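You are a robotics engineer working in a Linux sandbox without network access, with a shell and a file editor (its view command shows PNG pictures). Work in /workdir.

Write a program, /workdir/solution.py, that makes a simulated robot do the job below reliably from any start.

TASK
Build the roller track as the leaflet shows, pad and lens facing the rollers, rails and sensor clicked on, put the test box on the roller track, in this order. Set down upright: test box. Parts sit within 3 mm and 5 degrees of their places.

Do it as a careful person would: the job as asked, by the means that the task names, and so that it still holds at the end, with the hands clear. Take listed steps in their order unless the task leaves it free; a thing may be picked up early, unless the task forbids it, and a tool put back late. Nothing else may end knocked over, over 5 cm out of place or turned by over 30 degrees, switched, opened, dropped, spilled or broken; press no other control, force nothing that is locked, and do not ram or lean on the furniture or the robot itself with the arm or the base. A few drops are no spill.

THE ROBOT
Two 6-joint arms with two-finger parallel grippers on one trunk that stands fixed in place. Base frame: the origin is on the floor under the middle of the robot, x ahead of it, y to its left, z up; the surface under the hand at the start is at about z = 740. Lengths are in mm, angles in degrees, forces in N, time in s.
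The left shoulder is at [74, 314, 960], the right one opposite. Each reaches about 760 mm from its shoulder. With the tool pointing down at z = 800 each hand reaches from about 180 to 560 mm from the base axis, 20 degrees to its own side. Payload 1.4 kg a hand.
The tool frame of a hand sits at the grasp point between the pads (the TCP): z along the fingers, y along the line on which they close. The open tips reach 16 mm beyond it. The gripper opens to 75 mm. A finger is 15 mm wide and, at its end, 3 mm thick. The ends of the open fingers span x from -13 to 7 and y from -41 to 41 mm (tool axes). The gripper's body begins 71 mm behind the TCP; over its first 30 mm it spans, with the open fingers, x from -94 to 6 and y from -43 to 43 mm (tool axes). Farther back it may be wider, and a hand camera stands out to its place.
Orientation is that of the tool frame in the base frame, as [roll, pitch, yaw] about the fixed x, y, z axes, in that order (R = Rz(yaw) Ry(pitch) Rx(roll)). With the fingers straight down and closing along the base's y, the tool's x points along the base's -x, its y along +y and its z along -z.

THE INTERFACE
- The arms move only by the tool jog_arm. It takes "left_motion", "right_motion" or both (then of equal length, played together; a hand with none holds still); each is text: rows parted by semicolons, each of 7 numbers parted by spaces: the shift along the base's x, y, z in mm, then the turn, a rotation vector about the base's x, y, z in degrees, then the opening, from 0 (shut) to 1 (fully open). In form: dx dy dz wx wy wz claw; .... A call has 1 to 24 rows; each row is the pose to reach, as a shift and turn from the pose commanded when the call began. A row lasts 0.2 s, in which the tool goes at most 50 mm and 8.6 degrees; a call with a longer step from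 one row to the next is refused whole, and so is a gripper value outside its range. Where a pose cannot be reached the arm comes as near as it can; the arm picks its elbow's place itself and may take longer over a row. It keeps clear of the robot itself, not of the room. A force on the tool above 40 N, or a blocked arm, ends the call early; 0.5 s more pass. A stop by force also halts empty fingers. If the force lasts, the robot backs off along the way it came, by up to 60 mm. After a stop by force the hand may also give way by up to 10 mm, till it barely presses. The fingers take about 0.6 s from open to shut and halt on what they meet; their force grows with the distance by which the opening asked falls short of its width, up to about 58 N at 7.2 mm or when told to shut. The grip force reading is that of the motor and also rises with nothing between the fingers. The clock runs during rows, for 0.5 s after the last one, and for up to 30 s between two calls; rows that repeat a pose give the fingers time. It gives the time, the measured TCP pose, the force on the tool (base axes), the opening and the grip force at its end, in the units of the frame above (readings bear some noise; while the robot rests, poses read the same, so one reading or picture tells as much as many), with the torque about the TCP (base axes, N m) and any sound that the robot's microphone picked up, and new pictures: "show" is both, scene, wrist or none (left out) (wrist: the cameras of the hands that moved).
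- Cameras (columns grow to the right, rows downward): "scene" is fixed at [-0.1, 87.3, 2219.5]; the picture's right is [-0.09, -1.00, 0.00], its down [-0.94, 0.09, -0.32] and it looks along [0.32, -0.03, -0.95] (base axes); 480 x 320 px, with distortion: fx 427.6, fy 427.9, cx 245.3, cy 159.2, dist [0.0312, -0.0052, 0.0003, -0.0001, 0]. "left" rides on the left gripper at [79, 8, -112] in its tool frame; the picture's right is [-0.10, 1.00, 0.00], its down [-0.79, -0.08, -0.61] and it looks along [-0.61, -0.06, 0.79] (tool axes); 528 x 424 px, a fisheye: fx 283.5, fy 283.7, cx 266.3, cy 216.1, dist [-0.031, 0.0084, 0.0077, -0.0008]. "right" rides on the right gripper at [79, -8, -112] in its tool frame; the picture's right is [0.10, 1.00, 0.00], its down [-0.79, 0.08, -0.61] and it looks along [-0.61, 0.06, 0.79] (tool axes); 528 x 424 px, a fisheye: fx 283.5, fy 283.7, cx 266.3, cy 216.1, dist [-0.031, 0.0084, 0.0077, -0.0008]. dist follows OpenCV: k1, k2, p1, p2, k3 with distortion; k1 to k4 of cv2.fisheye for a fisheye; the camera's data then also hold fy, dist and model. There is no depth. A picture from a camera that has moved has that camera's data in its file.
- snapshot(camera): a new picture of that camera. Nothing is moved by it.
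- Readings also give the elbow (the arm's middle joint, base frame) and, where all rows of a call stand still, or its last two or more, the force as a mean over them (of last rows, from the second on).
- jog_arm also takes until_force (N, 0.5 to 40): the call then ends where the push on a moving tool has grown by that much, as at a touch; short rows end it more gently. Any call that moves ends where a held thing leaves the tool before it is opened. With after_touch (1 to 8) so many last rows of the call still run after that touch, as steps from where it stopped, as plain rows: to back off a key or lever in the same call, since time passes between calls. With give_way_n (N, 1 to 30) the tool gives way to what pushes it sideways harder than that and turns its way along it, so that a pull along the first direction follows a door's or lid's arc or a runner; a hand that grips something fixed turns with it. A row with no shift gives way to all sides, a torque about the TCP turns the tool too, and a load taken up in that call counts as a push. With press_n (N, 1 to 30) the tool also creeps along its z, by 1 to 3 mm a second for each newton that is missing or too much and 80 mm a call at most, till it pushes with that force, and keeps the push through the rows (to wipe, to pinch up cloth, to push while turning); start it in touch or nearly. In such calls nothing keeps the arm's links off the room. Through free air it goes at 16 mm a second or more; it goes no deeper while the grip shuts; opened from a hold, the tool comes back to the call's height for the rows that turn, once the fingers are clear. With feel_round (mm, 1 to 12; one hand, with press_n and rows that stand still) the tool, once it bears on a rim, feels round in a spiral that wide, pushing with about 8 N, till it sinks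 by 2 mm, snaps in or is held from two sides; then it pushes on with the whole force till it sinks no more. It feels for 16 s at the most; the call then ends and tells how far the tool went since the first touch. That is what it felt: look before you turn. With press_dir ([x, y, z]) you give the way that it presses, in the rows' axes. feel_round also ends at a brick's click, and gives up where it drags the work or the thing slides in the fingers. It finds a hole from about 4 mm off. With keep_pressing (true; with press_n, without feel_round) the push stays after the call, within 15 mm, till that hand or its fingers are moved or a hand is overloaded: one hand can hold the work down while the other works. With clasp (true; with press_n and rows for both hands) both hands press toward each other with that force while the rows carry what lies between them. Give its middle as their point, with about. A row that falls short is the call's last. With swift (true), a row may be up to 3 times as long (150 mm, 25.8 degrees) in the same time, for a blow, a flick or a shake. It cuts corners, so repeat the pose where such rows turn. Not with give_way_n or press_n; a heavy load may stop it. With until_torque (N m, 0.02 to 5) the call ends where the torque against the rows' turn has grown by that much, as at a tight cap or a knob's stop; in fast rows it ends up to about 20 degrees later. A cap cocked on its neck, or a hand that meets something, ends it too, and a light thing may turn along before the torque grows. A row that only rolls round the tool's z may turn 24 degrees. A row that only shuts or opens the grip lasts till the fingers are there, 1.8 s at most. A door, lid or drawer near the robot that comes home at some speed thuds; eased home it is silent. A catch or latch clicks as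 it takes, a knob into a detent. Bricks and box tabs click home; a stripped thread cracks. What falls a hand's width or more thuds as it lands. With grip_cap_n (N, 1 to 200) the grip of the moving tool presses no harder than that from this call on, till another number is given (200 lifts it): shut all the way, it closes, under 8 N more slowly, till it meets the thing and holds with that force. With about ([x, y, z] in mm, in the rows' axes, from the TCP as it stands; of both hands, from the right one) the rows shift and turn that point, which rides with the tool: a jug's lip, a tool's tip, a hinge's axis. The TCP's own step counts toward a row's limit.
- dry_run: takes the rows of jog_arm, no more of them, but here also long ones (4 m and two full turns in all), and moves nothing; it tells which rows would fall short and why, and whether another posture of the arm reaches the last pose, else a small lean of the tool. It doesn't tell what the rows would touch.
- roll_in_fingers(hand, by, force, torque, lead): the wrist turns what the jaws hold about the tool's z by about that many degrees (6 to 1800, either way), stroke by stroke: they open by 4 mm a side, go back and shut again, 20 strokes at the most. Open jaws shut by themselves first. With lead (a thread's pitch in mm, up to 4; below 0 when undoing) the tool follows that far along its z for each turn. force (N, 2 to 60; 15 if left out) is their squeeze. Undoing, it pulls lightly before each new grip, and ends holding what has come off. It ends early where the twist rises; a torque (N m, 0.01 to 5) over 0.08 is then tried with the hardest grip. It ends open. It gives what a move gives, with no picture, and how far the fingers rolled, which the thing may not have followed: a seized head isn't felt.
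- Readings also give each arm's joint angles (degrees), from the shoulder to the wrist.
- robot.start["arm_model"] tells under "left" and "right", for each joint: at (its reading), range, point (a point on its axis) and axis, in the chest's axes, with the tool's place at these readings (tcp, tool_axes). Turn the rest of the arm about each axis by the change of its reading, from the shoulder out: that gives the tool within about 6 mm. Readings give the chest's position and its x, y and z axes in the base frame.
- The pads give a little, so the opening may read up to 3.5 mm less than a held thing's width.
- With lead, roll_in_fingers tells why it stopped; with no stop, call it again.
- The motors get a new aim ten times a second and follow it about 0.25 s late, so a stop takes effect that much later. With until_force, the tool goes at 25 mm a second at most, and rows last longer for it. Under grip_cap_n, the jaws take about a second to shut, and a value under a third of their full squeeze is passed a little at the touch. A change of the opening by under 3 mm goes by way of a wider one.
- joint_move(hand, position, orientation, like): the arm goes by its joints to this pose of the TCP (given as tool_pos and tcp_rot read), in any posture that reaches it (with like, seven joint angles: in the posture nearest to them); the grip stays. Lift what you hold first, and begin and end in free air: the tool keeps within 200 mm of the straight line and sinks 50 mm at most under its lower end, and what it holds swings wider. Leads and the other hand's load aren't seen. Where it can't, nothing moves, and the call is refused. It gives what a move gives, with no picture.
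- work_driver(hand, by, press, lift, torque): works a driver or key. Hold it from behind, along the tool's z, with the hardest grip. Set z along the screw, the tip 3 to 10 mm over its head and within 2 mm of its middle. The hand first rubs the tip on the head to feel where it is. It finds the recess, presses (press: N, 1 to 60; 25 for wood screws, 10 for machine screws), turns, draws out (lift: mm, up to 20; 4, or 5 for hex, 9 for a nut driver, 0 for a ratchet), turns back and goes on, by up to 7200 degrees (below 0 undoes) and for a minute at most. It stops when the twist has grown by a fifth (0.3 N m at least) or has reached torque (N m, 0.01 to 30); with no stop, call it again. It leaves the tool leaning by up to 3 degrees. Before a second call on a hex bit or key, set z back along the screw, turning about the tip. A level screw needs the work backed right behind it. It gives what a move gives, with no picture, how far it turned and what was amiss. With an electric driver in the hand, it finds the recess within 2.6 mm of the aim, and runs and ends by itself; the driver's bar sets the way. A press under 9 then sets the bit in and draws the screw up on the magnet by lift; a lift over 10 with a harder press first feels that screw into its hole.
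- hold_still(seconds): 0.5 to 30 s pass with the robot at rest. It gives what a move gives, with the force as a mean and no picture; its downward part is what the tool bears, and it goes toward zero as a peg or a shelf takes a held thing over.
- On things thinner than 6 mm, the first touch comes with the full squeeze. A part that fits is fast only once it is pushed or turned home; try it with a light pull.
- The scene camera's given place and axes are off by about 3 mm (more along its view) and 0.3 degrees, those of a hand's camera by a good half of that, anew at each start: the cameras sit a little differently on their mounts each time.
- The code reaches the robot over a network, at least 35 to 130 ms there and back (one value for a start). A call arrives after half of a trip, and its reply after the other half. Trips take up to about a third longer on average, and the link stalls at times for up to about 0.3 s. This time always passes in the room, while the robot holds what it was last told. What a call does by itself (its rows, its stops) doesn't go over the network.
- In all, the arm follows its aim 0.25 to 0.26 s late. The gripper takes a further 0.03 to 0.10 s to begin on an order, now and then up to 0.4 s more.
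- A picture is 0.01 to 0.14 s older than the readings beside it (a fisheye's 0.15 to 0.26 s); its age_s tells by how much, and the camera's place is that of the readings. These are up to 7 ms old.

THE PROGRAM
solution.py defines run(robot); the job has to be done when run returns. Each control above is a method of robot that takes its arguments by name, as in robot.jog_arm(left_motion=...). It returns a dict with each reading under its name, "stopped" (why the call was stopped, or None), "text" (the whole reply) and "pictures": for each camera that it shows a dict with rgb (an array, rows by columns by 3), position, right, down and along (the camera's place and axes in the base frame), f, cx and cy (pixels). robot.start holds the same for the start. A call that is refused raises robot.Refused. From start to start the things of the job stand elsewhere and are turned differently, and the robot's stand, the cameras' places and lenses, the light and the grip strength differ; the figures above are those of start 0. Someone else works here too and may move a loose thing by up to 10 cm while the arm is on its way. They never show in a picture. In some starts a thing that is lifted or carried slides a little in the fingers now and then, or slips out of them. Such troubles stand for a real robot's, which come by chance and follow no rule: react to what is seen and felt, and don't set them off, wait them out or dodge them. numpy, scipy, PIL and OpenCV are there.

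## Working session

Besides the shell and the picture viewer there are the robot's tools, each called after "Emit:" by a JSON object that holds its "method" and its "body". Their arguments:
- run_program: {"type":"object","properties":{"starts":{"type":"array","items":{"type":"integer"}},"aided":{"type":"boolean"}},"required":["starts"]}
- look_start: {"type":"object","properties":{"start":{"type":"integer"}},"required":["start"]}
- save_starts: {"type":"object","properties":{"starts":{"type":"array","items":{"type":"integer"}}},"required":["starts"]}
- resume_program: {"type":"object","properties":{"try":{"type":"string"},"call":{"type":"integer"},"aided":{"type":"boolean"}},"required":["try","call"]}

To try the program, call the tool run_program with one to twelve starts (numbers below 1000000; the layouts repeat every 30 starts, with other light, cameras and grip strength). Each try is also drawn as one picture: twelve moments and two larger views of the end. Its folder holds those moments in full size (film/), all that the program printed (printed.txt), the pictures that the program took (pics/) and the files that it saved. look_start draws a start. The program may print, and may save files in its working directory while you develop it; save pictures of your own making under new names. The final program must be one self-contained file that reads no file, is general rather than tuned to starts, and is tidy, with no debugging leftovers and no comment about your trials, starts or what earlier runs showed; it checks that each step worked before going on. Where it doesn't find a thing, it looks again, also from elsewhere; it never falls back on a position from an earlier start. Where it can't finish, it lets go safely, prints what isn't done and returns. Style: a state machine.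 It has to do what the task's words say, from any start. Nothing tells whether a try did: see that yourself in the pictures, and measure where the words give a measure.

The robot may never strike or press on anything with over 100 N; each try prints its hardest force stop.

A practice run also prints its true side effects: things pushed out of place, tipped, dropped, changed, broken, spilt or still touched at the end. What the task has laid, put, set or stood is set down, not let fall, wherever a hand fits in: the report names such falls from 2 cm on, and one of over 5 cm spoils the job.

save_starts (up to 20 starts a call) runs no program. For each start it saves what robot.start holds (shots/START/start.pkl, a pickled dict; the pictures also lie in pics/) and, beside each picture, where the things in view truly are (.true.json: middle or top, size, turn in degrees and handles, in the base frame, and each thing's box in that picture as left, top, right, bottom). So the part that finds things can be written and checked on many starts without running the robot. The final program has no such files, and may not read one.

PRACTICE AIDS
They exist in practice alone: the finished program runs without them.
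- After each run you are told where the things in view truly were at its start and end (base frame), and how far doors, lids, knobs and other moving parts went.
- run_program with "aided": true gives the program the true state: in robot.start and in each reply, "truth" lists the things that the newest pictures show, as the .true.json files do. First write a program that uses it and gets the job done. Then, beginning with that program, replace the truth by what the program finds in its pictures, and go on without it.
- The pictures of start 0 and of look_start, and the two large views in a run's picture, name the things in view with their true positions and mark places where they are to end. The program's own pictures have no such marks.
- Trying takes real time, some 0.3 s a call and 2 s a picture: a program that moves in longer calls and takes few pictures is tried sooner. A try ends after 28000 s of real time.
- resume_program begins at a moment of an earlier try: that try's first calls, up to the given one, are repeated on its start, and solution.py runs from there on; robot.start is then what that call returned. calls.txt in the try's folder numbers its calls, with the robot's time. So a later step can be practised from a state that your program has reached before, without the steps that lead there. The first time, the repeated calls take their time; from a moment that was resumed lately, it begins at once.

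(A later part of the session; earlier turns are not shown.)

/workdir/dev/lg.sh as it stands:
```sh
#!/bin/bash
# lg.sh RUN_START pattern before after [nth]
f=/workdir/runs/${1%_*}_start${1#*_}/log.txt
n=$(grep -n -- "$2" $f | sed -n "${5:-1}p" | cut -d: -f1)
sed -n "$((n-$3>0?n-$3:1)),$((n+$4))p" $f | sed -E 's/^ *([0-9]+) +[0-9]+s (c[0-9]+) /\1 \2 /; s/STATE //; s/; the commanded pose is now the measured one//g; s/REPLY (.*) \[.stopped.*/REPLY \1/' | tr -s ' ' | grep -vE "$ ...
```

```bash
cd /workdir/dev; X='colour|fit n' W=230 ./lg.sh 028_135 'STATE approach end stop' 0 260 1 | awk 'NR<100'
```

```text
53 c19 p4 approach end stop right via [496. 50.4 771. ] [ 505.4 -286.6 771. ] tool [ 0.1 0.4 -0.9] [ 0.3 -0.2 -0.9] grasp [ -2. -25. 21.] [ 0. 0.4 -0.9]
61 c23 p5 facing [1.07 0.25]
61 c23 p5 grasp
66 c27 p6 hover [-0.7 2.4 1.7 -0.1 0.5 -0.4]
69 c28 p6 down [-1.2 -1. -0.8 0.1 0.1 -0.1]
71 c30 p6 bring
75 c31 p6 REPLY stopped in row 13 (right hand): the held thing left the tool []
75 c31 p6 PRINT bring: the right arm stopped: stopped in row 13 (right hand): the held thing left the tool
75 c31 p6 recover
76 c33 p6 look_again
82 c37 p7 lie [ 1. 0.1 -0. ] [ 515.7 -153.4 754.5] 0.62 0.50 0.0 0.77
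82 c37 p7 lie [-1. -0.1 0. ] [ 515.6 -153.1 753.7] 0.56 -0.50 0.0 0.21
82 c37 p7 lie [1. 0.1 0. ] [ 514.7 -164.6 794.4] 0.62 0.19 26.7 0.08
82 c37 p7 lie [-1. -0.1 0.1] [ 515. -153. 756.8] 0.71 0.00 0.0 0.61
82 c37 p7 lie [1. 0.1 0.1] [ 516. -153. 754.2] 0.72 0.00 1.7 0.59
82 c37 p7 lie [-1. -0.1 0.1] [ 513.5 -153.6 806.4] 0.52 0.00 29.7 -0.18
82 c37 p7 lie [1. 0.1 0.1] [ 514.2 -153.5 806. ] 0.51 0.00 31.5 -0.22
82 c37 p7 choose
82 c37 p7 righting 40.78659476891101
82 c37 p7 approach end stop right via [ 515.7 -153.4 746.8] [300. 0. 950.] tool [ 0. 0. -1.] [ 0.5 0.5 -0.7] grasp [-12. -50. -0.] [1. 0. 0.]
102 c41 p8 grasp
106 c45 p9 PRINT grasp: the end stop is not where it was
106 c45 p9 recover
109 c47 p9 look_again
116 c50 p10 choose
116 c50 p10 righting 50.32670103363989
116 c50 p10 approach end stop right via [ 516.4 -153.8 746.8] [300. -0. 950.] tool [-0. 0.5 -0.9] [-0.2 0.8 -0.6] grasp [-12. -50. -0.] [0.9 0.5 0. ]
126 c54 p11 grasp
129 c58 p12 hover [ 0.2 0.6 -0.4 -0.3 -0.9 -0.7]
131 c59 p12 down [ 2.5 0.2 0.7 -0.2 -0. -0.5]
134 c61 p12 offer
136 c62 p12 REPLY stopped in row 6 (right hand): the held thing left the tool []
136 c62 p12 PRINT offer: the right arm stopped: stopped in row 6 (right hand): the held thing left the tool
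136 c62 p12 recover
138 c64 p12 look_again
141 c67 p13 lie [-1. -0.1 0.1] [ 535.9 -100.1 756.6] 0.68 0.00 2.0 0.54
141 c67 p13 lie [1. 0.1 0.1] [ 538.5 -102. 757.7] 0.64 0.00 0.6 0.53
141 c67 p13 choose
141 c67 p13 inspect
159 c71 p14 lie [-1. -0.1 0.1] [ 538.6 -100. 750.4] 0.73 0.00 1.8 0.69
159 c71 p14 lie [1. 0.1 0.1] [ 539.4 -100.2 754.3] 0.60 0.00 0.0 0.50
159 c71 p14 choose
159 c71 p14 righting 100.11035370987729
159 c71 p14 approach end stop right via [ 538.6 -100. 750.8] [380. 0. 950.] tool [-0.1 0.8 -0.6] [ 0.2 0.9 -0.4] grasp [ 12. -50. 0.] [-0.6 0.8 0. ]
180 c75 p15 PRINT approach: the end stop is not where it was
180 c75 p15 recover
184 c77 p15 look_again
201 c85 p17 choose
201 c85 p17 righting 1000.0
201 c85 p17 approach track roller left seat [376. 333.7 766. ] [ 505.9 -112.6 783.5] tool [ 0. -0.3 -1. ] [ 0.3 -0.4 -0.9] grasp [ 0. -22. 9.] [ 0. 0.3 -1. ]
219 c90 p18 grasp
223 c94 p19 hover [ 0.4 3.7 1.3 -0.2 0.3 0.2]
226 c97 p20 hover [-0.6 1.1 1.8 0.4 -0.1 0.1]
230 c98 p20 down [ 1.3 1.4 0.6 0. -0. 0.1]
233 c100 p20 bring
239 c104 p21 feet [-4.5 -0.1 52.7] [-4.2 -0.1 52.8] turn [ 0.1 1.3 -0.1]
239 c104 p21 align
244 c108 p22 feet [-2.5 -2.5 25.8] [-1.8 -2.5 23.3] turn [-1.1 0.6 -0.3]
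247 c111 p23 feet [-3.1 -1.9 24.5] [-2.7 -1.9 22.7] turn [-0.7 0.7 -0.2]
250 c115 p24 feet [-2. -0.3 27.3] [-1.6 -0.3 26.5] turn [-0.3 0.4 -0.2]
250 c115 p24 push_home
255 c118 p25 feet [ 0.2 -0.5 3.7] [ 0.6 -0.5 4.7] turn [ 0.4 0.1 -0.1]
255 c118 p25 release
259 c121 p25 verify
260 c123 p26 judge
260 c123 p26 seated [0. 1.3 0. 0. 0. 0. ]
260 c123 p26 choose
260 c123 p26 righting 1000.0
260 c123 p26 approach track roller left seat [413.4 343.1 766. ] [505.6 -28.6 783.5] tool [ 0. -0.3 -1. ] [ 0.3 -0.1 -1. ] grasp [ 0. -22. 3.] [ 0. 0.3 -1. ]
268 c127 p27 grasp
272 c131 p28 hover [ 1.2 1.4 -2. -0.3 0.2 -0.1]
275 c132 p28 down [-0.2 0.2 0.4 -0.1 0.1 -0.1]
277 c134 p28 bring
283 c138 p29 feet [-1.4 -0.8 58.4] [-0.5 -0.8 58.8] turn [ 0.2 0.3 -0.4]
283 c138 p29 align
287 c141 p30 feet [-0.8 -1.8 29.2] [-0.3 -1.8 28.4] turn [-0.4 0.3 -0.2]
290 c144 p31 feet [ 0. -0.5 30.2] [ 0.5 -0.5 29.9] turn [-0.1 0.1 -0.2]
290 c144 p31 push_home
294 c147 p32 feet [-0. 1. -0.6] [0.5 1. 0.3] turn [ 0.4 0.3 -0.2]
294 c147 p32 release
298 c150 p32 verify
300 c153 p33 judge
300 c153 p33 seated [0. 0.9 0. 0. 0. 0. ]
300 c153 p33 choose
300 c153 p33 righting 1000.0
300 c153 p33 approach track roller left seat [497.3 355.1 766. ] [505.4 13.4 783.5] tool [ 0. -0.1 -1. ] [ 0.1 -0.3 -1. ] grasp [0. 0. 3.] [ 0. -0.1 -1. ]
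309 c157 p34 grasp
```

View /workdir/runs/028_start135/film.png

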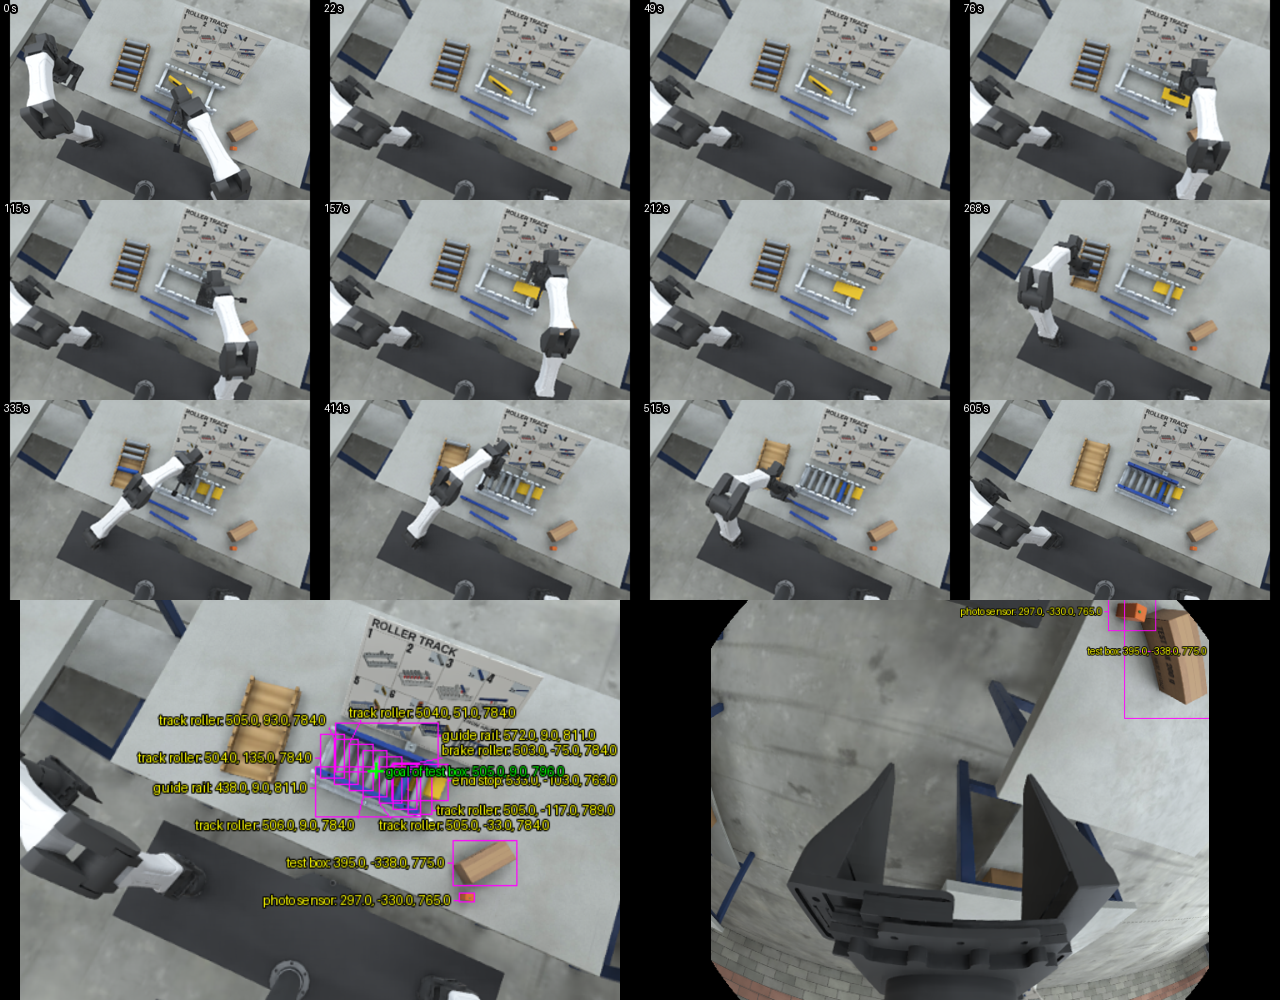

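```bash
cd /workdir/runs; for d in 01[789]_* 02[0-8]_*; do [ -f $d/log.txt ] && awk -v d=$d '/STATE approach/{a=$0; sub(/.*approach /,"",a); gsub(/ +/," ",a)} / down /{dn=$0; sub(/.*down /,"",dn); gsub(/ +/," ",dn)} /PRINT.*(left the tool|grip is [0-3]\.)/{m=$0; sub(/.*PRINT /,"",m); sub(/the (left|right) arm stopped: stopped in /,"",m); split(a,w," "); t=a; sub(/.*tool /,"",t); print d, $1"s", w[2], w[3], "|", substr(m,1,28), "|", t}' $d/log.txt; done | sed 's/_start/_/' | cut -c1-190
```

```text
017_37 546s stop right | grasp: the grip is 0.2 mm wi | [-0. -0.3 -1. ] [ 0.3 0. -1. ] grasp [ -2. -25. 21.] [ 0. 0.3 -1. ]
019_70 429s rail left | grasp: the grip is 0.2 mm wi | [ 0. 0. -1.] [ 0. 0. -1.] grasp [-30. 0. 8.] [ 0. 0. -1.]
019_70 466s rail right | grasp: the grip is 0.0 mm wi | [ 0. 0.4 -0.9] [-0. 0.4 -0.9] grasp [-45. 0. 8.] [ 0.4 0. -0.9]
019_70 551s stop right | grasp: the grip is 0.0 mm wi | [-0.1 0.2 -1. ] [ 0.3 0. -1. ] grasp [-2. 0. 21.] [ 0. 0.3 -1. ]
019_82 370s rail right | grasp: the grip is 0.1 mm wi | [-0. 0.1 -1. ] [-0. 0.1 -1. ] grasp [-30. 0. 8.] [ 0.1 0. -1. ]
019_82 583s box right | grasp: row 5 (right hand): t | [ 0. 0. -1.] [ 0. 0. -1.] grasp [ 0. 0. 19.] [ 0. 0. -1.]
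022_89 348s rail left | bring: row 9 (left hand): th | [ 0. 0. -1.] [ 0. 0. -1.] grasp [-30. 0. 8.] [ 0. 0. -1.]
023_30003 364s rail right | grasp: the grip is 0.1 mm wi | [-0.1 0.2 -1. ] [ 0. 0.1 -1. ] grasp [-30. 0. 8.] [ 0.1 0. -1. ]
023_30003 672s rail right | grasp: the grip is 0.1 mm wi | [-0.1 -0.4 -0.9] [-0.1 0.7 -0.7] grasp [-50. 12. 0.] [ 0.4 -0.9 0. ]
025_122 353s rail left | grasp: the grip is 0.0 mm wi | [-0.1 -0.8 -0.6] [ 0.1 -0.8 -0.6] grasp [30. 0. 8.] [-0.8 0. -0.6]
025_123 398s rail right | grasp: the grip is 0.0 mm wi | [ 0. 0.1 -1. ] [ 0. 0.1 -1. ] grasp [30. 0. 8.] [-0.1 0. -1. ]
025_128 387s rail right | bring: row 6 (right hand): t | [ 0. 0.3 -1. ] [-0. 0.3 -1. ] grasp [45. 0. 8.] [-0.3 0. -1. ]
025_129 335s rail right | grasp: the grip is 0.0 mm wi | [-0. 0.3 -1. ] [-0. 0.3 -1. ] grasp [-45. 0. 8.] [ 0.3 0. -1. ]
028_134 381s rail left | grasp: the grip is 0.1 mm wi | [-0. -0.1 -1. ] [-0. -0.1 -1. ] grasp [-45. 0. 8.] [ 0.1 0. -1. ]
028_135 75s stop right | bring: row 13 (right hand):  | [ 0.1 0.4 -0.9] [ 0.3 -0.2 -0.9] grasp [ -2. -25. 21.] [ 0. 0.4 -0.9]
028_135 136s stop right | offer: row 6 (right hand): t | [-0. 0.5 -0.9] [-0.2 0.8 -0.6] grasp [-12. -50. -0.] [0.9 0.5 0. ]
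```

```bash
cd /workdir/dev; for r in 025_122 025_123 025_129 028_134 019_82; do X='colour|fit n' W=150 ./lg.sh $r 'PRINT grasp: the grip is 0' 3 9 1; echo; done
```

```text
349 c240 p58 hover [-0.2 3.2 0.5 0.1 0.3 -0.1]
351 c241 p58 down [-0.5 2.1 -0. -0.3 0.2 0.4]
353 c243 p58 PRINT grasp: the grip is 0.0 mm wide, not 14
353 c243 p58 recover
355 c245 p58 look_again
362 c249 p59 lie [-0. 0. 1.] [350.4 95.5 751.3] 0.85 0.00 0.0 0.81

392 c248 p62 hover [ 1. -0.6 0.6 1.4 -0.3 -0.3]
395 c249 p62 down [ 0.2 -0.6 1.3 -0.2 0.1 -0.1]
398 c251 p62 PRINT grasp: the grip is 0.0 mm wide, not 14
398 c251 p62 recover
400 c253 p62 look_again

330 c213 p51 hover [-1.6 -0.3 0.9 0.5 -0.1 -0.5]
332 c214 p51 down [ 1.1 0. 0.5 -0.1 0.1 0.1]
335 c216 p51 PRINT grasp: the grip is 0.0 mm wide, not 14
335 c216 p51 recover
337 c218 p51 look_again
349 c223 p52 lie [-0. 0. 1.] [270.2 -27.8 752. ] 0.86 0.00 0.0 0.85

377 c254 p61 hover [-2.2 1.4 -2.8 -2. -0.2 0.3]
379 c255 p61 down [-2.3 1.6 -0.5 -0.1 -0.5 0.1]
381 c257 p61 PRINT grasp: the grip is 0.1 mm wide, not 14
381 c257 p61 recover
383 c259 p61 look_again
389 c263 p62 lie [ 0. -0. 1.] [260.1 104.4 754.9] 0.52 0.00 0.0 0.42

364 c225 p53 hover [-0.2 -1.3 -0.4 0.5 -0.2 -0.3]
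368 c226 p53 down [ 0.2 -0.9 -0.7 0.1 0. -0.1]
370 c228 p53
370 c228 p53 PRINT grasp: the grip is 0.1 mm wide, not 14
370 c228 p53 recover
373 c230 p53 look_again
379 c233 p54 choose
379 c233 p54 hemmed photo sensor 4 False
```

```bash
cd /workdir/dev; wc -l src/*; cat build.sh; ls /workdir/runs | tail -30
```

```text
   195 src/p1_geometry.py
   287 src/p2_models.py
   193 src/p3_vision.py
   189 src/p4_arm.py
   476 src/p5_planner.py
   247 src/p6_survey.py
   248 src/p7_worker.py
   454 src/p8_job.py
  2289 total
#!/bin/bash
# build.sh [extra dev files...]; 'final' builds without hooks
cd /workdir/dev
if [ "$1" = final ]; then cat src/p*.py | grep -v '^ *log(' > ../solution.py; else cat src/p*.py hooks.py "$@" > ../solution.py; fi
python3 -m py_compile ../solution.py && wc -l ../solution.py
023_start30022
023_start30026
023_start30029
024_start30003
025_start120
025_start121
025_start122
025_start123
025_start124
025_start125
025_start126
025_start127
025_start128
025_start129
025_start130
025_start131
026_start120
027_start120
028_start132
028_start133
028_start134
028_start135
028_start136
028_start137
028_start138
028_start139
028_start140
028_start141
028_start142
028_start152
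```

```bash
cd /workdir/dev; cat src/p1_geometry.py src/p2_models.py
```

```text
"""Builds the roller track of the leaflet and sets the test box on it.

The scene camera maps the table. Each part is then carried by a planned grasp; the hand camera fits
edge models of the part and of the frame, and the arm is steered by their difference.
Lengths are in mm, angles in degrees; poses are 4 x 4 matrices in the base frame.
"""
import copy
from contextlib import suppress
from dataclasses import dataclass
from functools import lru_cache
from itertools import product

import cv2
import numpy as np
from scipy import fft, ndimage
from scipy.spatial.transform import Rotation

TABLE = 740.0


class Trouble(Exception):
    """A step did not have the effect that it should have."""


# ---------------------------------------------------------------------------------------------
# Poses
# ---------------------------------------------------------------------------------------------

def rot(vector):
    return Rotation.from_rotvec(np.asarray(vector, float), degrees=True).as_matrix()


def rvec(R):
    return Rotation.from_matrix(R).as_rotvec(degrees=True)


def pose(p=(0, 0, 0), R=np.eye(3)):
    p, R = np.asarray(p, float), np.asarray(R, float)
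    T = np.zeros(np.broadcast_shapes(p.shape[:-1], R.shape[:-2]) + (4, 4))
    T[..., :3, :3], T[..., :3, 3], T[..., 3, 3] = R, p, 1
    return T


def turn(x=0, y=0, z=0):
    return pose(R=rot((x, y, z)))


def flat(x, y, yaw, z=TABLE):
    return pose((x, y, z), rot((0, 0, yaw)))


def yaw_of(T):
    return np.degrees(np.arctan2(-T[0, 1], T[1, 1]))


def upright(T):
    return T[2, 2] > 0.9


def raised(T, height):
    return pose((0, 0, height)) @ T


def inv(T):
    R = np.swapaxes(T[..., :3, :3], -1, -2)
    return pose(-(R @ T[..., :3, 3:])[..., 0], R)


def carry(T, points):
    """The points (n x 3) as moved by a pose, or by each of a stack of poses."""
    moved = np.asarray(points, float) @ np.swapaxes(T[..., :3, :3], -1, -2)
    return moved + (T[..., None, :3, 3] if T.ndim > 2 else T[:3, 3])


def twist(d):
    d = np.asarray(d, float)
    return pose(d[..., :3], rot(d[..., 3:]))


def untwist(T):
    return np.concatenate([T[..., :3, 3], rvec(T[..., :3, :3])], -1)


def difference(A, B):
    """The shift and the rotation vector, in base axes, that lead from pose A to pose B."""
    return np.concatenate([B[..., :3, 3] - A[..., :3, 3],
                           rvec(B[..., :3, :3] @ np.swapaxes(A[..., :3, :3], -1, -2))], -1)


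def displaced(T, d):
    """The inverse of difference: T shifted and turned about its own origin."""
    d = np.asarray(d, float)
    return pose(T[..., :3, 3] + d[..., :3], rot(d[..., 3:]) @ T[..., :3, :3])


def norm(v):
    return np.linalg.norm(v, axis=-1)


def close(A, B, distance, angle):
    d = difference(A, B)
    return norm(d[:3]) < distance and norm(d[3:]) < angle


def grid(*axes):
    return np.stack(np.meshgrid(*axes, indexing='ij'), -1).reshape(-1, len(axes)).astype(float)


def span(reach, step):
    count = int(reach / step)
    return np.arange(-count, count + 1) * step


# ---------------------------------------------------------------------------------------------
# Kinematics. A posture is (azimuth, wrist radius, wrist height, pitch, roll, spin).
# ---------------------------------------------------------------------------------------------

SIDE = {'left': 1, 'right': -1}
OTHER = {'left': 'right', 'right': 'left'}
DOWN = np.diag([-1.0, 1.0, -1.0])
WRIST = np.array([44.0, 0.0, 166.3])
UPPER_ARM, FOREARM, FOREARM_BEND, WRIST_LINK = 264.0, 252.24, 13.76, 74.0
JOINT_LOW = np.array([-148, -88, FOREARM_BEND, -88, 2, -118])
JOINT_HIGH = np.array([173, 118, 175, 88, 178, 118])


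def shoulder(hand):
    return np.array([60.0, 300.0 * SIDE[hand], 960.0])


def posture_of(hand, T):
    M = T[..., :3, :3] @ DOWN
    w = T[..., :3, 3] - T[..., :3, :3] @ WRIST - shoulder(hand)
    az = np.arctan2(w[..., 1], w[..., 0])
    c, s = np.cos(az)[..., None], np.sin(az)[..., None]
    ahead, across = c * M[..., 0, :] + s * M[..., 1, :], c * M[..., 1, :] - s * M[..., 0, :]
    return np.stack([np.degrees(az), np.hypot(w[..., 0], w[..., 1]), w[..., 2],
                     np.degrees(np.arctan2(ahead[..., 2], M[..., 2, 2])),
                     -np.degrees(np.arcsin(np.clip(across[..., 2], -1, 1))),
                     np.degrees(np.arctan2(across[..., 0], across[..., 1]))], -1)


def in_arm_plane(hand, u, radius, height):
    az = np.radians(u[..., 0])
    return shoulder(hand) + np.stack([radius * np.cos(az), radius * np.sin(az), height], -1)


def tool_of(hand, u):
    R = (rot(u[..., :1] * [0, 0, 1]) @ Rotation.from_euler('YXZ', u[..., 3:], degrees=True).as_matrix() @ DOWN)
    return pose(in_arm_plane(hand, u, u[..., 1], u[..., 2]) + R @ WRIST, R)


def forearm_end(u):
    pitch = np.radians(u[..., 3])
    return u[..., 1] + WRIST_LINK * np.sin(pitch), u[..., 2] + WRIST_LINK * np.cos(pitch)


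def joints_of(hand, u):
    """Joint angles of a posture; one that is out of reach gets an almost straight elbow."""
    radius, height = forearm_end(u)
    d = np.clip(np.hypot(radius - 20, height), 30, UPPER_ARM + FOREARM - 1)
    bend = np.degrees(np.arccos((d * d - UPPER_ARM ** 2 - FOREARM ** 2) / (2 * UPPER_ARM * FOREARM)))
    lean = np.degrees(np.arctan2(radius - 20, height)
                      - np.arccos((d * d + UPPER_ARM ** 2 - FOREARM ** 2) / (2 * d * UPPER_ARM)))
    elbow, s = bend + FOREARM_BEND, SIDE[hand]
    return np.stack([-s * u[..., 0], lean, elbow, u[..., 3] - lean - elbow + 180,
                     90 + s * u[..., 4], s * u[..., 5]], -1)


def room_in(q):
    """How far the joint that is nearest to its end is from it."""
    room = np.minimum(q - JOINT_LOW, JOINT_HIGH - q)
    room[..., 2] -= 15
    return room.min(-1)


def joint_room(hand, u):
    return room_in(joints_of(hand, u))


def within_limits(q):
    return np.clip(q, JOINT_LOW + 1, JOINT_HIGH - 1)


def tool_at(hand, q):
    s, lean, fore = SIDE[hand], np.radians(q[..., 1]), np.radians(q[..., 1] + q[..., 2] - FOREARM_BEND)
    pitch = q[..., 1] + q[..., 2] + q[..., 3] - 180
    radius = 20 + UPPER_ARM * np.sin(lean) + FOREARM * np.sin(fore) - WRIST_LINK * np.sin(np.radians(pitch))
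    height = UPPER_ARM * np.cos(lean) + FOREARM * np.cos(fore) - WRIST_LINK * np.cos(np.radians(pitch))
    return tool_of(hand, np.stack([-s * q[..., 0], radius, height, pitch, s * (q[..., 4] - 90), s * q[..., 5]], -1))


def joint_jacobian(hand, q):
    """Shift and turn of the tool for one degree of each joint."""
    return difference(tool_at(hand, q), tool_at(hand, q + 0.01 * np.eye(6))).T / 0.01


# ---------------------------------------------------------------------------------------------
# Models. The frame's x runs along the track toward the end stop, its y toward the sensor post.
# A part's origin is its middle; built in, its axes are those of the frame.
# ---------------------------------------------------------------------------------------------

def box_edges(box, skip=()):
    """The edges of a box (x0, x1, y0, y1, z0, z1), less those of the faces in skip, such as 'z0'."""
    limits = np.reshape(box, (3, 2)).astype(float)
    edges = []
    for axis in range(3):
        i, j = (axis + 1) % 3, (axis + 2) % 3
        for m, n in ((0, 0), (0, 1), (1, 0), (1, 1)):
            if f'{"xyz"[i]}{m}' not in skip and f'{"xyz"[j]}{n}' not in skip:
                ends = np.zeros((2, 3))
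                ends[:, axis], ends[:, i], ends[:, j] = limits[axis], limits[i, m], limits[j, n]
                edges.append(ends)
    return edges


def centred(x, y, z):
    return -x, x, -y, y, -z, z


class Shape:
    """A body as a camera sees it: boxes and cylinders that hide things, and the edges that show.

    A cylinder is (axis, middle, radius, half length), a ring is (axis, middle, radius).
    """

    def __init__(self, boxes=(), cylinders=(), lines=(), rings=(), step=2.5):
        self.boxes = np.sort(np.array(boxes, float).reshape(-1, 3, 2), axis=2)
        self.cylinders = [(axis, np.array(middle, float), radius, half) for axis, middle, radius, half in cylinders]
        points, tangents = [np.zeros((0, 3))], [np.zeros((0, 3))]
        for a, b in np.array(lines, float):
            count = max(1, round(norm(b - a) / step))
            points.append(a + np.outer((np.arange(count) + 0.5) / count, b - a))
            tangents.append(np.tile((b - a) / norm(b - a), (count, 1)))
        for axis, middle, radius in rings:
            angle = np.linspace(0, 2 * np.pi, max(12, round(2 * np.pi * radius / step)), endpoint=False)[:, None]
            e1, e2 = np.eye(3)[(axis + 1) % 3], np.eye(3)[(axis + 2) % 3]
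            points.append(middle + radius * (np.cos(angle) * e1 + np.sin(angle) * e2))
            tangents.append(np.cos(angle) * e2 - np.sin(angle) * e1)
        self.points, self.tangents = np.vstack(points), np.vstack(tangents)

    @classmethod
    def union(cls, members):
        """One shape from pairs of a shape and its offset."""
        whole = cls()
        whole.boxes = np.vstack([s.boxes + np.reshape(at, (3, 1)) for s, at in members])
        whole.cylinders = [(a, middle + at, r, h) for s, at in members for a, middle, r, h in s.cylinders]
        whole.points = np.vstack([s.points + at for s, at in members])
        whole.tangents = np.vstack([s.tangents for s, _ in members])
        return whole

    def outline(self, eye):
        """Edge points and their directions, with the cylinders' silhouettes as seen from eye."""
        points, tangents = [self.points], [self.tangents]
        for axis, middle, radius, half in self.cylinders:
            along = np.eye(3)[axis]
            toward = (eye - middle) * (1 - along)
            ratio = min(radius / norm(toward), 0.99)
            toward /= norm(toward)
            count = max(2, round(half / 1.5))
            line = middle + radius * ratio * toward + np.outer((2 * np.arange(count) + 1) / count - 1, half * along)
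            side = radius * np.sqrt(1 - ratio ** 2) * np.cross(along, toward)
            points += [line + side, line - side]
            tangents.append(np.tile(along, (2 * count, 1)))
        return np.vstack(points), np.vstack(tangents)

    def hides(self, eye, points, grow=-0.15):
        """Which of the points lie behind the body."""
        ray = points - eye
        ray[np.abs(ray) < 1e-9] = 1e-9
        end = 1 - 0.3 / norm(ray)
        a = (self.boxes[:, :, 0] - grow - eye) / ray[:, None]
        b = (self.boxes[:, :, 1] + grow - eye) / ray[:, None]
        enter, leave = np.minimum(a, b).max(2), np.maximum(a, b).min(2)
        hidden = ((enter < leave) & (enter < end[:, None]) & (leave > 0)).any(1)
        for axis, middle, radius, half in self.cylinders:
            origin, across = eye - middle, [(axis + 1) % 3, (axis + 2) % 3]
            square, mixed = (ray[:, across] ** 2).sum(1), ray[:, across] @ origin[across]
            root = mixed ** 2 - square * (origin[across] @ origin[across] - (radius + grow) ** 2)
            root = np.sqrt(np.maximum(root, 0))
            a, b = (-half - grow - origin[axis]) / ray[:, axis], (half + grow - origin[axis]) / ray[:, axis]
            enter = np.maximum((-mixed - root) / square, np.minimum(a, b))
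            leave = np.minimum((root - mixed) / square, np.maximum(a, b))
            hidden |= (enter < leave) & (enter < end) & (leave > 0)
        return hidden


SLOT_X = (np.arange(7) - 3) * 42.0
BRAKE_SLOT = 5
PLATE_TOP, ROLLER_TOP, AXLE_HEIGHT, CRADLE_AXLE_HEIGHT = 57.5, 56.0, 43.5, 26.0


def slotted_wall(x0, x1, y0, y1, z0, top, slots, chamfer):
    """Boxes and edges of a wall along x with slots (x, half width, bottom) cut into its top."""
    boxes, start = [], x0
    corners, skipped = [(x0, z0), (x0, top)], []
    for x, half, bottom in slots:
        boxes += [(start, x - half, y0, y1, z0, top - chamfer / 2), (x - half, x + half, y0, y1, z0, bottom)]
        start = x + half
        skipped += [len(corners), len(corners) + 4]
        corners += [(x - half - chamfer, top), (x - half, top - chamfer), (x - half, bottom),
                    (x + half, bottom), (x + half, top - chamfer), (x + half + chamfer, top)]
    boxes.append((start, x1, y0, y1, z0, top - chamfer / 2))
    corners += [(x1, top), (x1, z0)]
    lines = [[(x, y0, z), (x, y1, z)] for x, z in corners]
    for y in (y0, y1):
        lines += [[(a[0], y, a[1]), (b[0], y, b[1])]
                  for i, (a, b) in enumerate(zip(corners, corners[1:])) if i not in skipped]
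    return boxes, lines


def frame_shape():
    boxes, lines, cylinders, rings = [], [], [], []
    slots = [(x, 4.4, 39.5) for x in SLOT_X] + [(161, 7.6, 27.5)]
    for s in (1, -1):
        wall, edges = slotted_wall(-156, 187, 62 * s, 72 * s, 1, PLATE_TOP, slots, 1.5)
        flange = (-156, 187, 72 * s, 86.6 * s, 0, 2.5)
        boxes += wall + [flange]
        lines += edges + box_edges(flange, ['y0', 'z0']) + [[(-156, 62 * s, 1), (187, 62 * s, 1)]]
        cylinders += [(2, (x, 67 * s, 64.2), 2.9, 6.7) for x in (-105, 105)]
        rings += [(2, (x, 67 * s, 70.9), 2.9) for x in (-105, 105)]
    for box, skip in (((-150.8, -135.6, -62, 62, 1, 16.7), ['y0', 'y1']), ((127.2, 142.4, -62, 62, 1, 16.7), ['y0', 'y1']),
                      ((49.4, 76.7, 87.3, 112.5, 0, 57.2), ['z0']), ((59.3, 66.7, 96.3, 103.7, 57.2, 68.2), [])):
        boxes.append(box)
        lines += box_edges(box, skip)
    return Shape(boxes, cylinders, lines, rings)


def cradle_shape():
    base = (-145, 145, -78, 78, 0, 7)
    boxes, lines = [base], box_edges(base)
    for s in (1, -1):
        wall, edges = slotted_wall(-145, 145, 62 * s, 72 * s, 7, 29, [(x, 4.5, 22) for x in SLOT_X], 0.01)
        boxes, lines = boxes + wall, lines + [e for e in edges if e[0][2] > 28.995 or e[1][2] > 28.995]
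    return Shape(boxes, lines=lines, step=3)


def roller_shape():
    ends = (1, -1)
    return Shape(cylinders=[(1, (0, 0, 0), 12.5, 55.6)] + [(1, (0, 65.7 * s, 0), 4, 5.7) for s in ends], step=2,
                 rings=[(1, (0, y * s, 0), r) for s in ends for y, r in ((58.1, 11.3), (60, 9.35), (60, 4), (70.8, 3.5))])


def block_shape(half, extra=None, rings=(), step=2.5):
    boxes = [centred(*half)] + ([extra] if extra else [])
    return Shape(boxes, lines=[edge for box in boxes for edge in box_edges(box)], rings=rings, step=step)


def skin_of(half):
    """Points on the faces of a block, a little way in from its edges."""
    inner = [np.linspace(2.5 - h, h - 2.5, int(h / 4) + 2) for h in half]
    return np.vstack([grid(*inner[:axis], [-half[axis], half[axis]], *inner[axis + 1:]) for axis in range(3)])


@dataclass(eq=False)
class Kind:
    """What is known beforehand about one sort of part."""
    name: str
    colour: str
    half: tuple                 # half its size
    shape: Shape
    grips: list                 # (closing axis, grip point, width, cost)
    entry: float                # how far it sinks into its seat
    feet: list                  # where it meets its seat
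    wiggle: tuple               # how far it is rubbed about to find its seat: along x, along y, round z
    aim: tuple                  # how near to its seat it has to be steered, along x and y
    play: tuple = (0, 0)        # whether its seat leaves it free along x and y
    click: bool = False
    front: bool = False         # whether it matters which way it faces
    marks: tuple = ()           # (colour, points) of what tells its front from its back, or its top from its foot
    round: bool = False
    gap: float = 10.0           # the room on each side between it and the open fingers
    squeeze: float = 200.0
    eye: tuple = None           # a point that the hand camera should see while it is held
    falls: tuple = ()           # the turns by which it can topple

    def __post_init__(self):
        self.half = np.array(self.half, float)
        self.turns = [turn(z=angle) for angle in ([0] if self.front else [0, 180])]
        self.lies = [raised(np.eye(4), self.half[2])] + [
            raised(turn(*fall), -carry(turn(*fall), self.shape.points)[:, 2].min()) for fall in self.falls]
        if self.round:
            self.solids = [((0, 0, 0), (0, 49, 0), 12.5), ((0, 0, 0), (0, 68, 0), 4)]
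            self.skin = np.vstack([carry(turn(y=angle), grid([0], span(50, 10), [12.5])) for angle in range(0, 360, 30)])
            self.normals = self.skin * (1, 0, 1) / 12.5
        else:
            self.solids, self.skin = [((0, 0, 0), self.half, 0)], skin_of(self.half)
            self.normals = np.trunc(self.skin / self.half)

    def nearest_lie(self, T):
        return max(self.lies, key=lambda lie: lie[2, :3] @ T[2, :3])


def roller_kind(name, colour):
    return Kind(name, colour, (12.5, 72, 12.5), roller_shape(), round=True, gap=5.5,
                grips=[(0, (0, y, z), 25, abs(y) / 10 + (z - 3) / 2) for y in (0, -22, 22) for z in (3, 9)],
                entry=25, feet=[(0, -67, 0), (0, 67, 0)], wiggle=(2.5, 1, 0.8), aim=(2.5, 1.4))


ROLLER = roller_kind('track roller', 'grey')
BRAKE = roller_kind('brake roller', 'blue')
RAIL = Kind('guide rail', 'blue', (142.5, 7, 13),
            block_shape((142.3, 7, 13), rings=[(2, (x, 0, 13), 3.85) for x in (-105, 105)] * 2, step=2),
            grips=[(1, (x, 0, 8), 14, (x / 28) ** 2) for x in span(120, 15)], eye=(105, 0, 13),
            entry=13.5, feet=[(-105, 0, -13), (105, 0, -13)], wiggle=(3, 5, 0.7), aim=(2, 2.5), click=True,
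            falls=((90, 0, 0), (-90, 0, 0)))
STOP = Kind('end stop', 'yellow', (7, 76, 31), block_shape((6.8, 75.5, 31), (-10.8, -6.8, -44, 44, -1, 25)),
            grips=[(0, (-2, y, 21), 18, abs(y) / 10) for y in (0, -25, 25)] + [(0, (0, y, 21), 14, 25) for y in (-64, 64)],
            entry=30, feet=[(0, -67, -31), (0, 67, -31)], wiggle=(3, 0, 1), aim=(2.5, 1.5), play=(0, 1),
            front=True, marks=[('dark', grid([-9.5], span(36, 9), [8, 14, 20]))], falls=((0, 90, 0), (0, -83, 0)))
SENSOR = Kind('photo sensor', 'orange', (11, 9, 25), block_shape((10.6, 8.7, 24.8), (-7.7, 7.7, -9.5, -8.7, 6.5, 22.2), [(2, (0, 3, 25.6), 1.8)], 1.2),
              grips=[(axis, (0, 0, z), width, 4 * axis + (z - 9) / 2) for axis, width in ((0, 22), (1, 18)) for z in (9, 18)],
              entry=11, feet=[(0, 0, -25)], wiggle=(3.5, 3.5, 2), aim=(0.9, 0.9), click=True,
              front=True, marks=[('green', grid(span(0.7, 0.7), 3 + span(0.7, 0.7), [26]))],
              falls=((90, 0, 0), (-90, 0, 0), (0, 90, 0), (0, -90, 0)))
BOX = Kind('test box', 'brown', (65, 27.5, 35), block_shape((64.6, 27.2, 35), step=3), squeeze=30,
           grips=[(1, (x, 0, 19), 55, abs(x) / 3) for x in (0, -20, 20)],
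           entry=6, feet=[(0, 0, -35)], wiggle=(0, 0, 0), aim=(1.5, 1.5), play=(1, 1),
           marks=[('ink', grid(span(36, 3), [y], [5, 7, 9, 11])) for y in (-27.5, 27.5)], falls=((90, 0, 0), (-90, 0, 0)))
STOCK = {ROLLER: 6, BRAKE: 1, RAIL: 2, STOP: 1, BOX: 1, SENSOR: 1}
FRAME, CRADLE = frame_shape(), cradle_shape()

FRAME_SOLIDS = ([((15.5, y, 29), (171.5, 5, 28.7), 0) for y in (-67, 67)]
                + [((x, y, 58), (0, 0, 10.5), 3) for x in (-105, 105) for y in (-67, 67)]
                + [((x, 0, 8), (8, 62, 8.5), 0) for x in (-143, 135)]
                + [((63, 100, 29), (14, 12.5, 28.5), 0), ((63, 100, 63), (4, 4, 5.5), 0)])
CRADLE_SOLIDS = [((0, 0, 3.5), (145, 78, 3.5), 0)] + [((0, y, 14.5), (145, 5, 14.5), 0) for y in (-67, 67)]


def leaflet_steps():
    """The leaflet's order of work: each step is a kind of part and its seats in the frame."""
    return [(ROLLER, [pose((x, 0, AXLE_HEIGHT)) for x in np.delete(SLOT_X, BRAKE_SLOT)]),
            (BRAKE, [pose((SLOT_X[BRAKE_SLOT], 0, AXLE_HEIGHT))]),
            (RAIL, [pose((0, y, 71)) for y in (67, -67)]),
            (STOP, [pose((161, 0, 59))]),
            (SENSOR, [pose((63, 100, 83))]),
            (BOX, [pose((0, 0, 91))])]


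# The gripper, in tool axes. A finger's section is (z, thickness, x of its back edge).
FINGER = np.array([(16, 3.0, -6), (14, 3.1, -6.1), (8, 4.15, -13.2), (0, 5.6, -21.1), (-10, 7.3, -29.1),
                   (-22, 12.1, -39.1), (-34, 17.1, -49.1), (-46, 22.1, -62), (-58, 24.5, -88)])
FINGER_FRONT, FULL_OPENING = 6.5, 75.0
GAZE = np.array([-0.21, 0, 0.978])      # the hand camera's line of sight that is clear of the fingers
CAMERA_PLACE = np.array([79, 0, -112])
MOUNT = {'left': pose((79, 7.8, -111.7), rot((-28.46, -31.37, 91.74))),
         'right': pose((79, -7.8, -111.7), rot((-30.58, -27.71, 81.06)))}


def finger_shape(opening):
    """The edges of the fingers that stand out against the table."""
    lines = []
    for s in (1, -1):
        outer = [(6, s * (opening / 2 + thick), z) for z, thick, _ in FINGER[1:-1]]
        back = [(x, s * (opening / 2 + 0.04 * (16 - z)), z) for z, _, x in FINGER[1:-2]]
        tip = [(3, s * (opening / 2 + 0.5), 21.3), (3, s * (opening / 2 + 2), 21.3)]
        lines += [*zip(outer, outer[1:]), *zip(back, back[1:])] + 4 * [tip]
    return Shape(lines=lines, step=1.5)


@lru_cache(None)
def gripper_balls(opening):
    """Balls (x, y, z, radius) that fill the gripper."""
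    balls = []
    for z in (14.5, 11, 7, 2, -4, -11, -19, -28, -38, -48):
        thick, back = (np.interp(-z, -FINGER[:, 0], FINGER[:, i]) for i in (1, 2))
        y = opening / 2 + 0.04 * (16 - z) + thick / 2
        for x in np.linspace(back + thick / 2, FINGER_FRONT - thick / 2, 4 if z > 5 or z < -30 else 5):
            balls += [(x, y, z, thick / 2), (x, -y, z, thick / 2)]
    balls += [(x, y, -72, 17) for x in (-79, -56, -32, -9) for y in (-35, 0, 35)]
    balls += [(-44, 0, z, 33) for z in (-100, -130, -166)]
    balls += [(x, 0, -120, 15) for x in (5, 30, 55)] + [(85, 0, -120, 25)]
    return np.array(balls)


def arm_balls(hand, u):
    """Balls that fill the wrist and the forearm, for a stack of postures."""
    pitch, lean = np.radians(u[:, 3]), np.radians(joints_of(hand, u)[:, 1])
    end, elbow = np.array(forearm_end(u)), np.array([20 + UPPER_ARM * np.sin(lean), UPPER_ARM * np.cos(lean)])
    motor = np.array([u[:, 1] + 65 * np.cos(pitch), u[:, 2] - 65 * np.sin(pitch)])
    middles = [motor] + [end + (elbow - end) * part for part in (0, 0.25, 0.5, 0.75, 1)]
    return np.stack([in_arm_plane(hand, u, *m) for m in middles], 1), np.array([36, 45, 45, 45, 45, 45])
```

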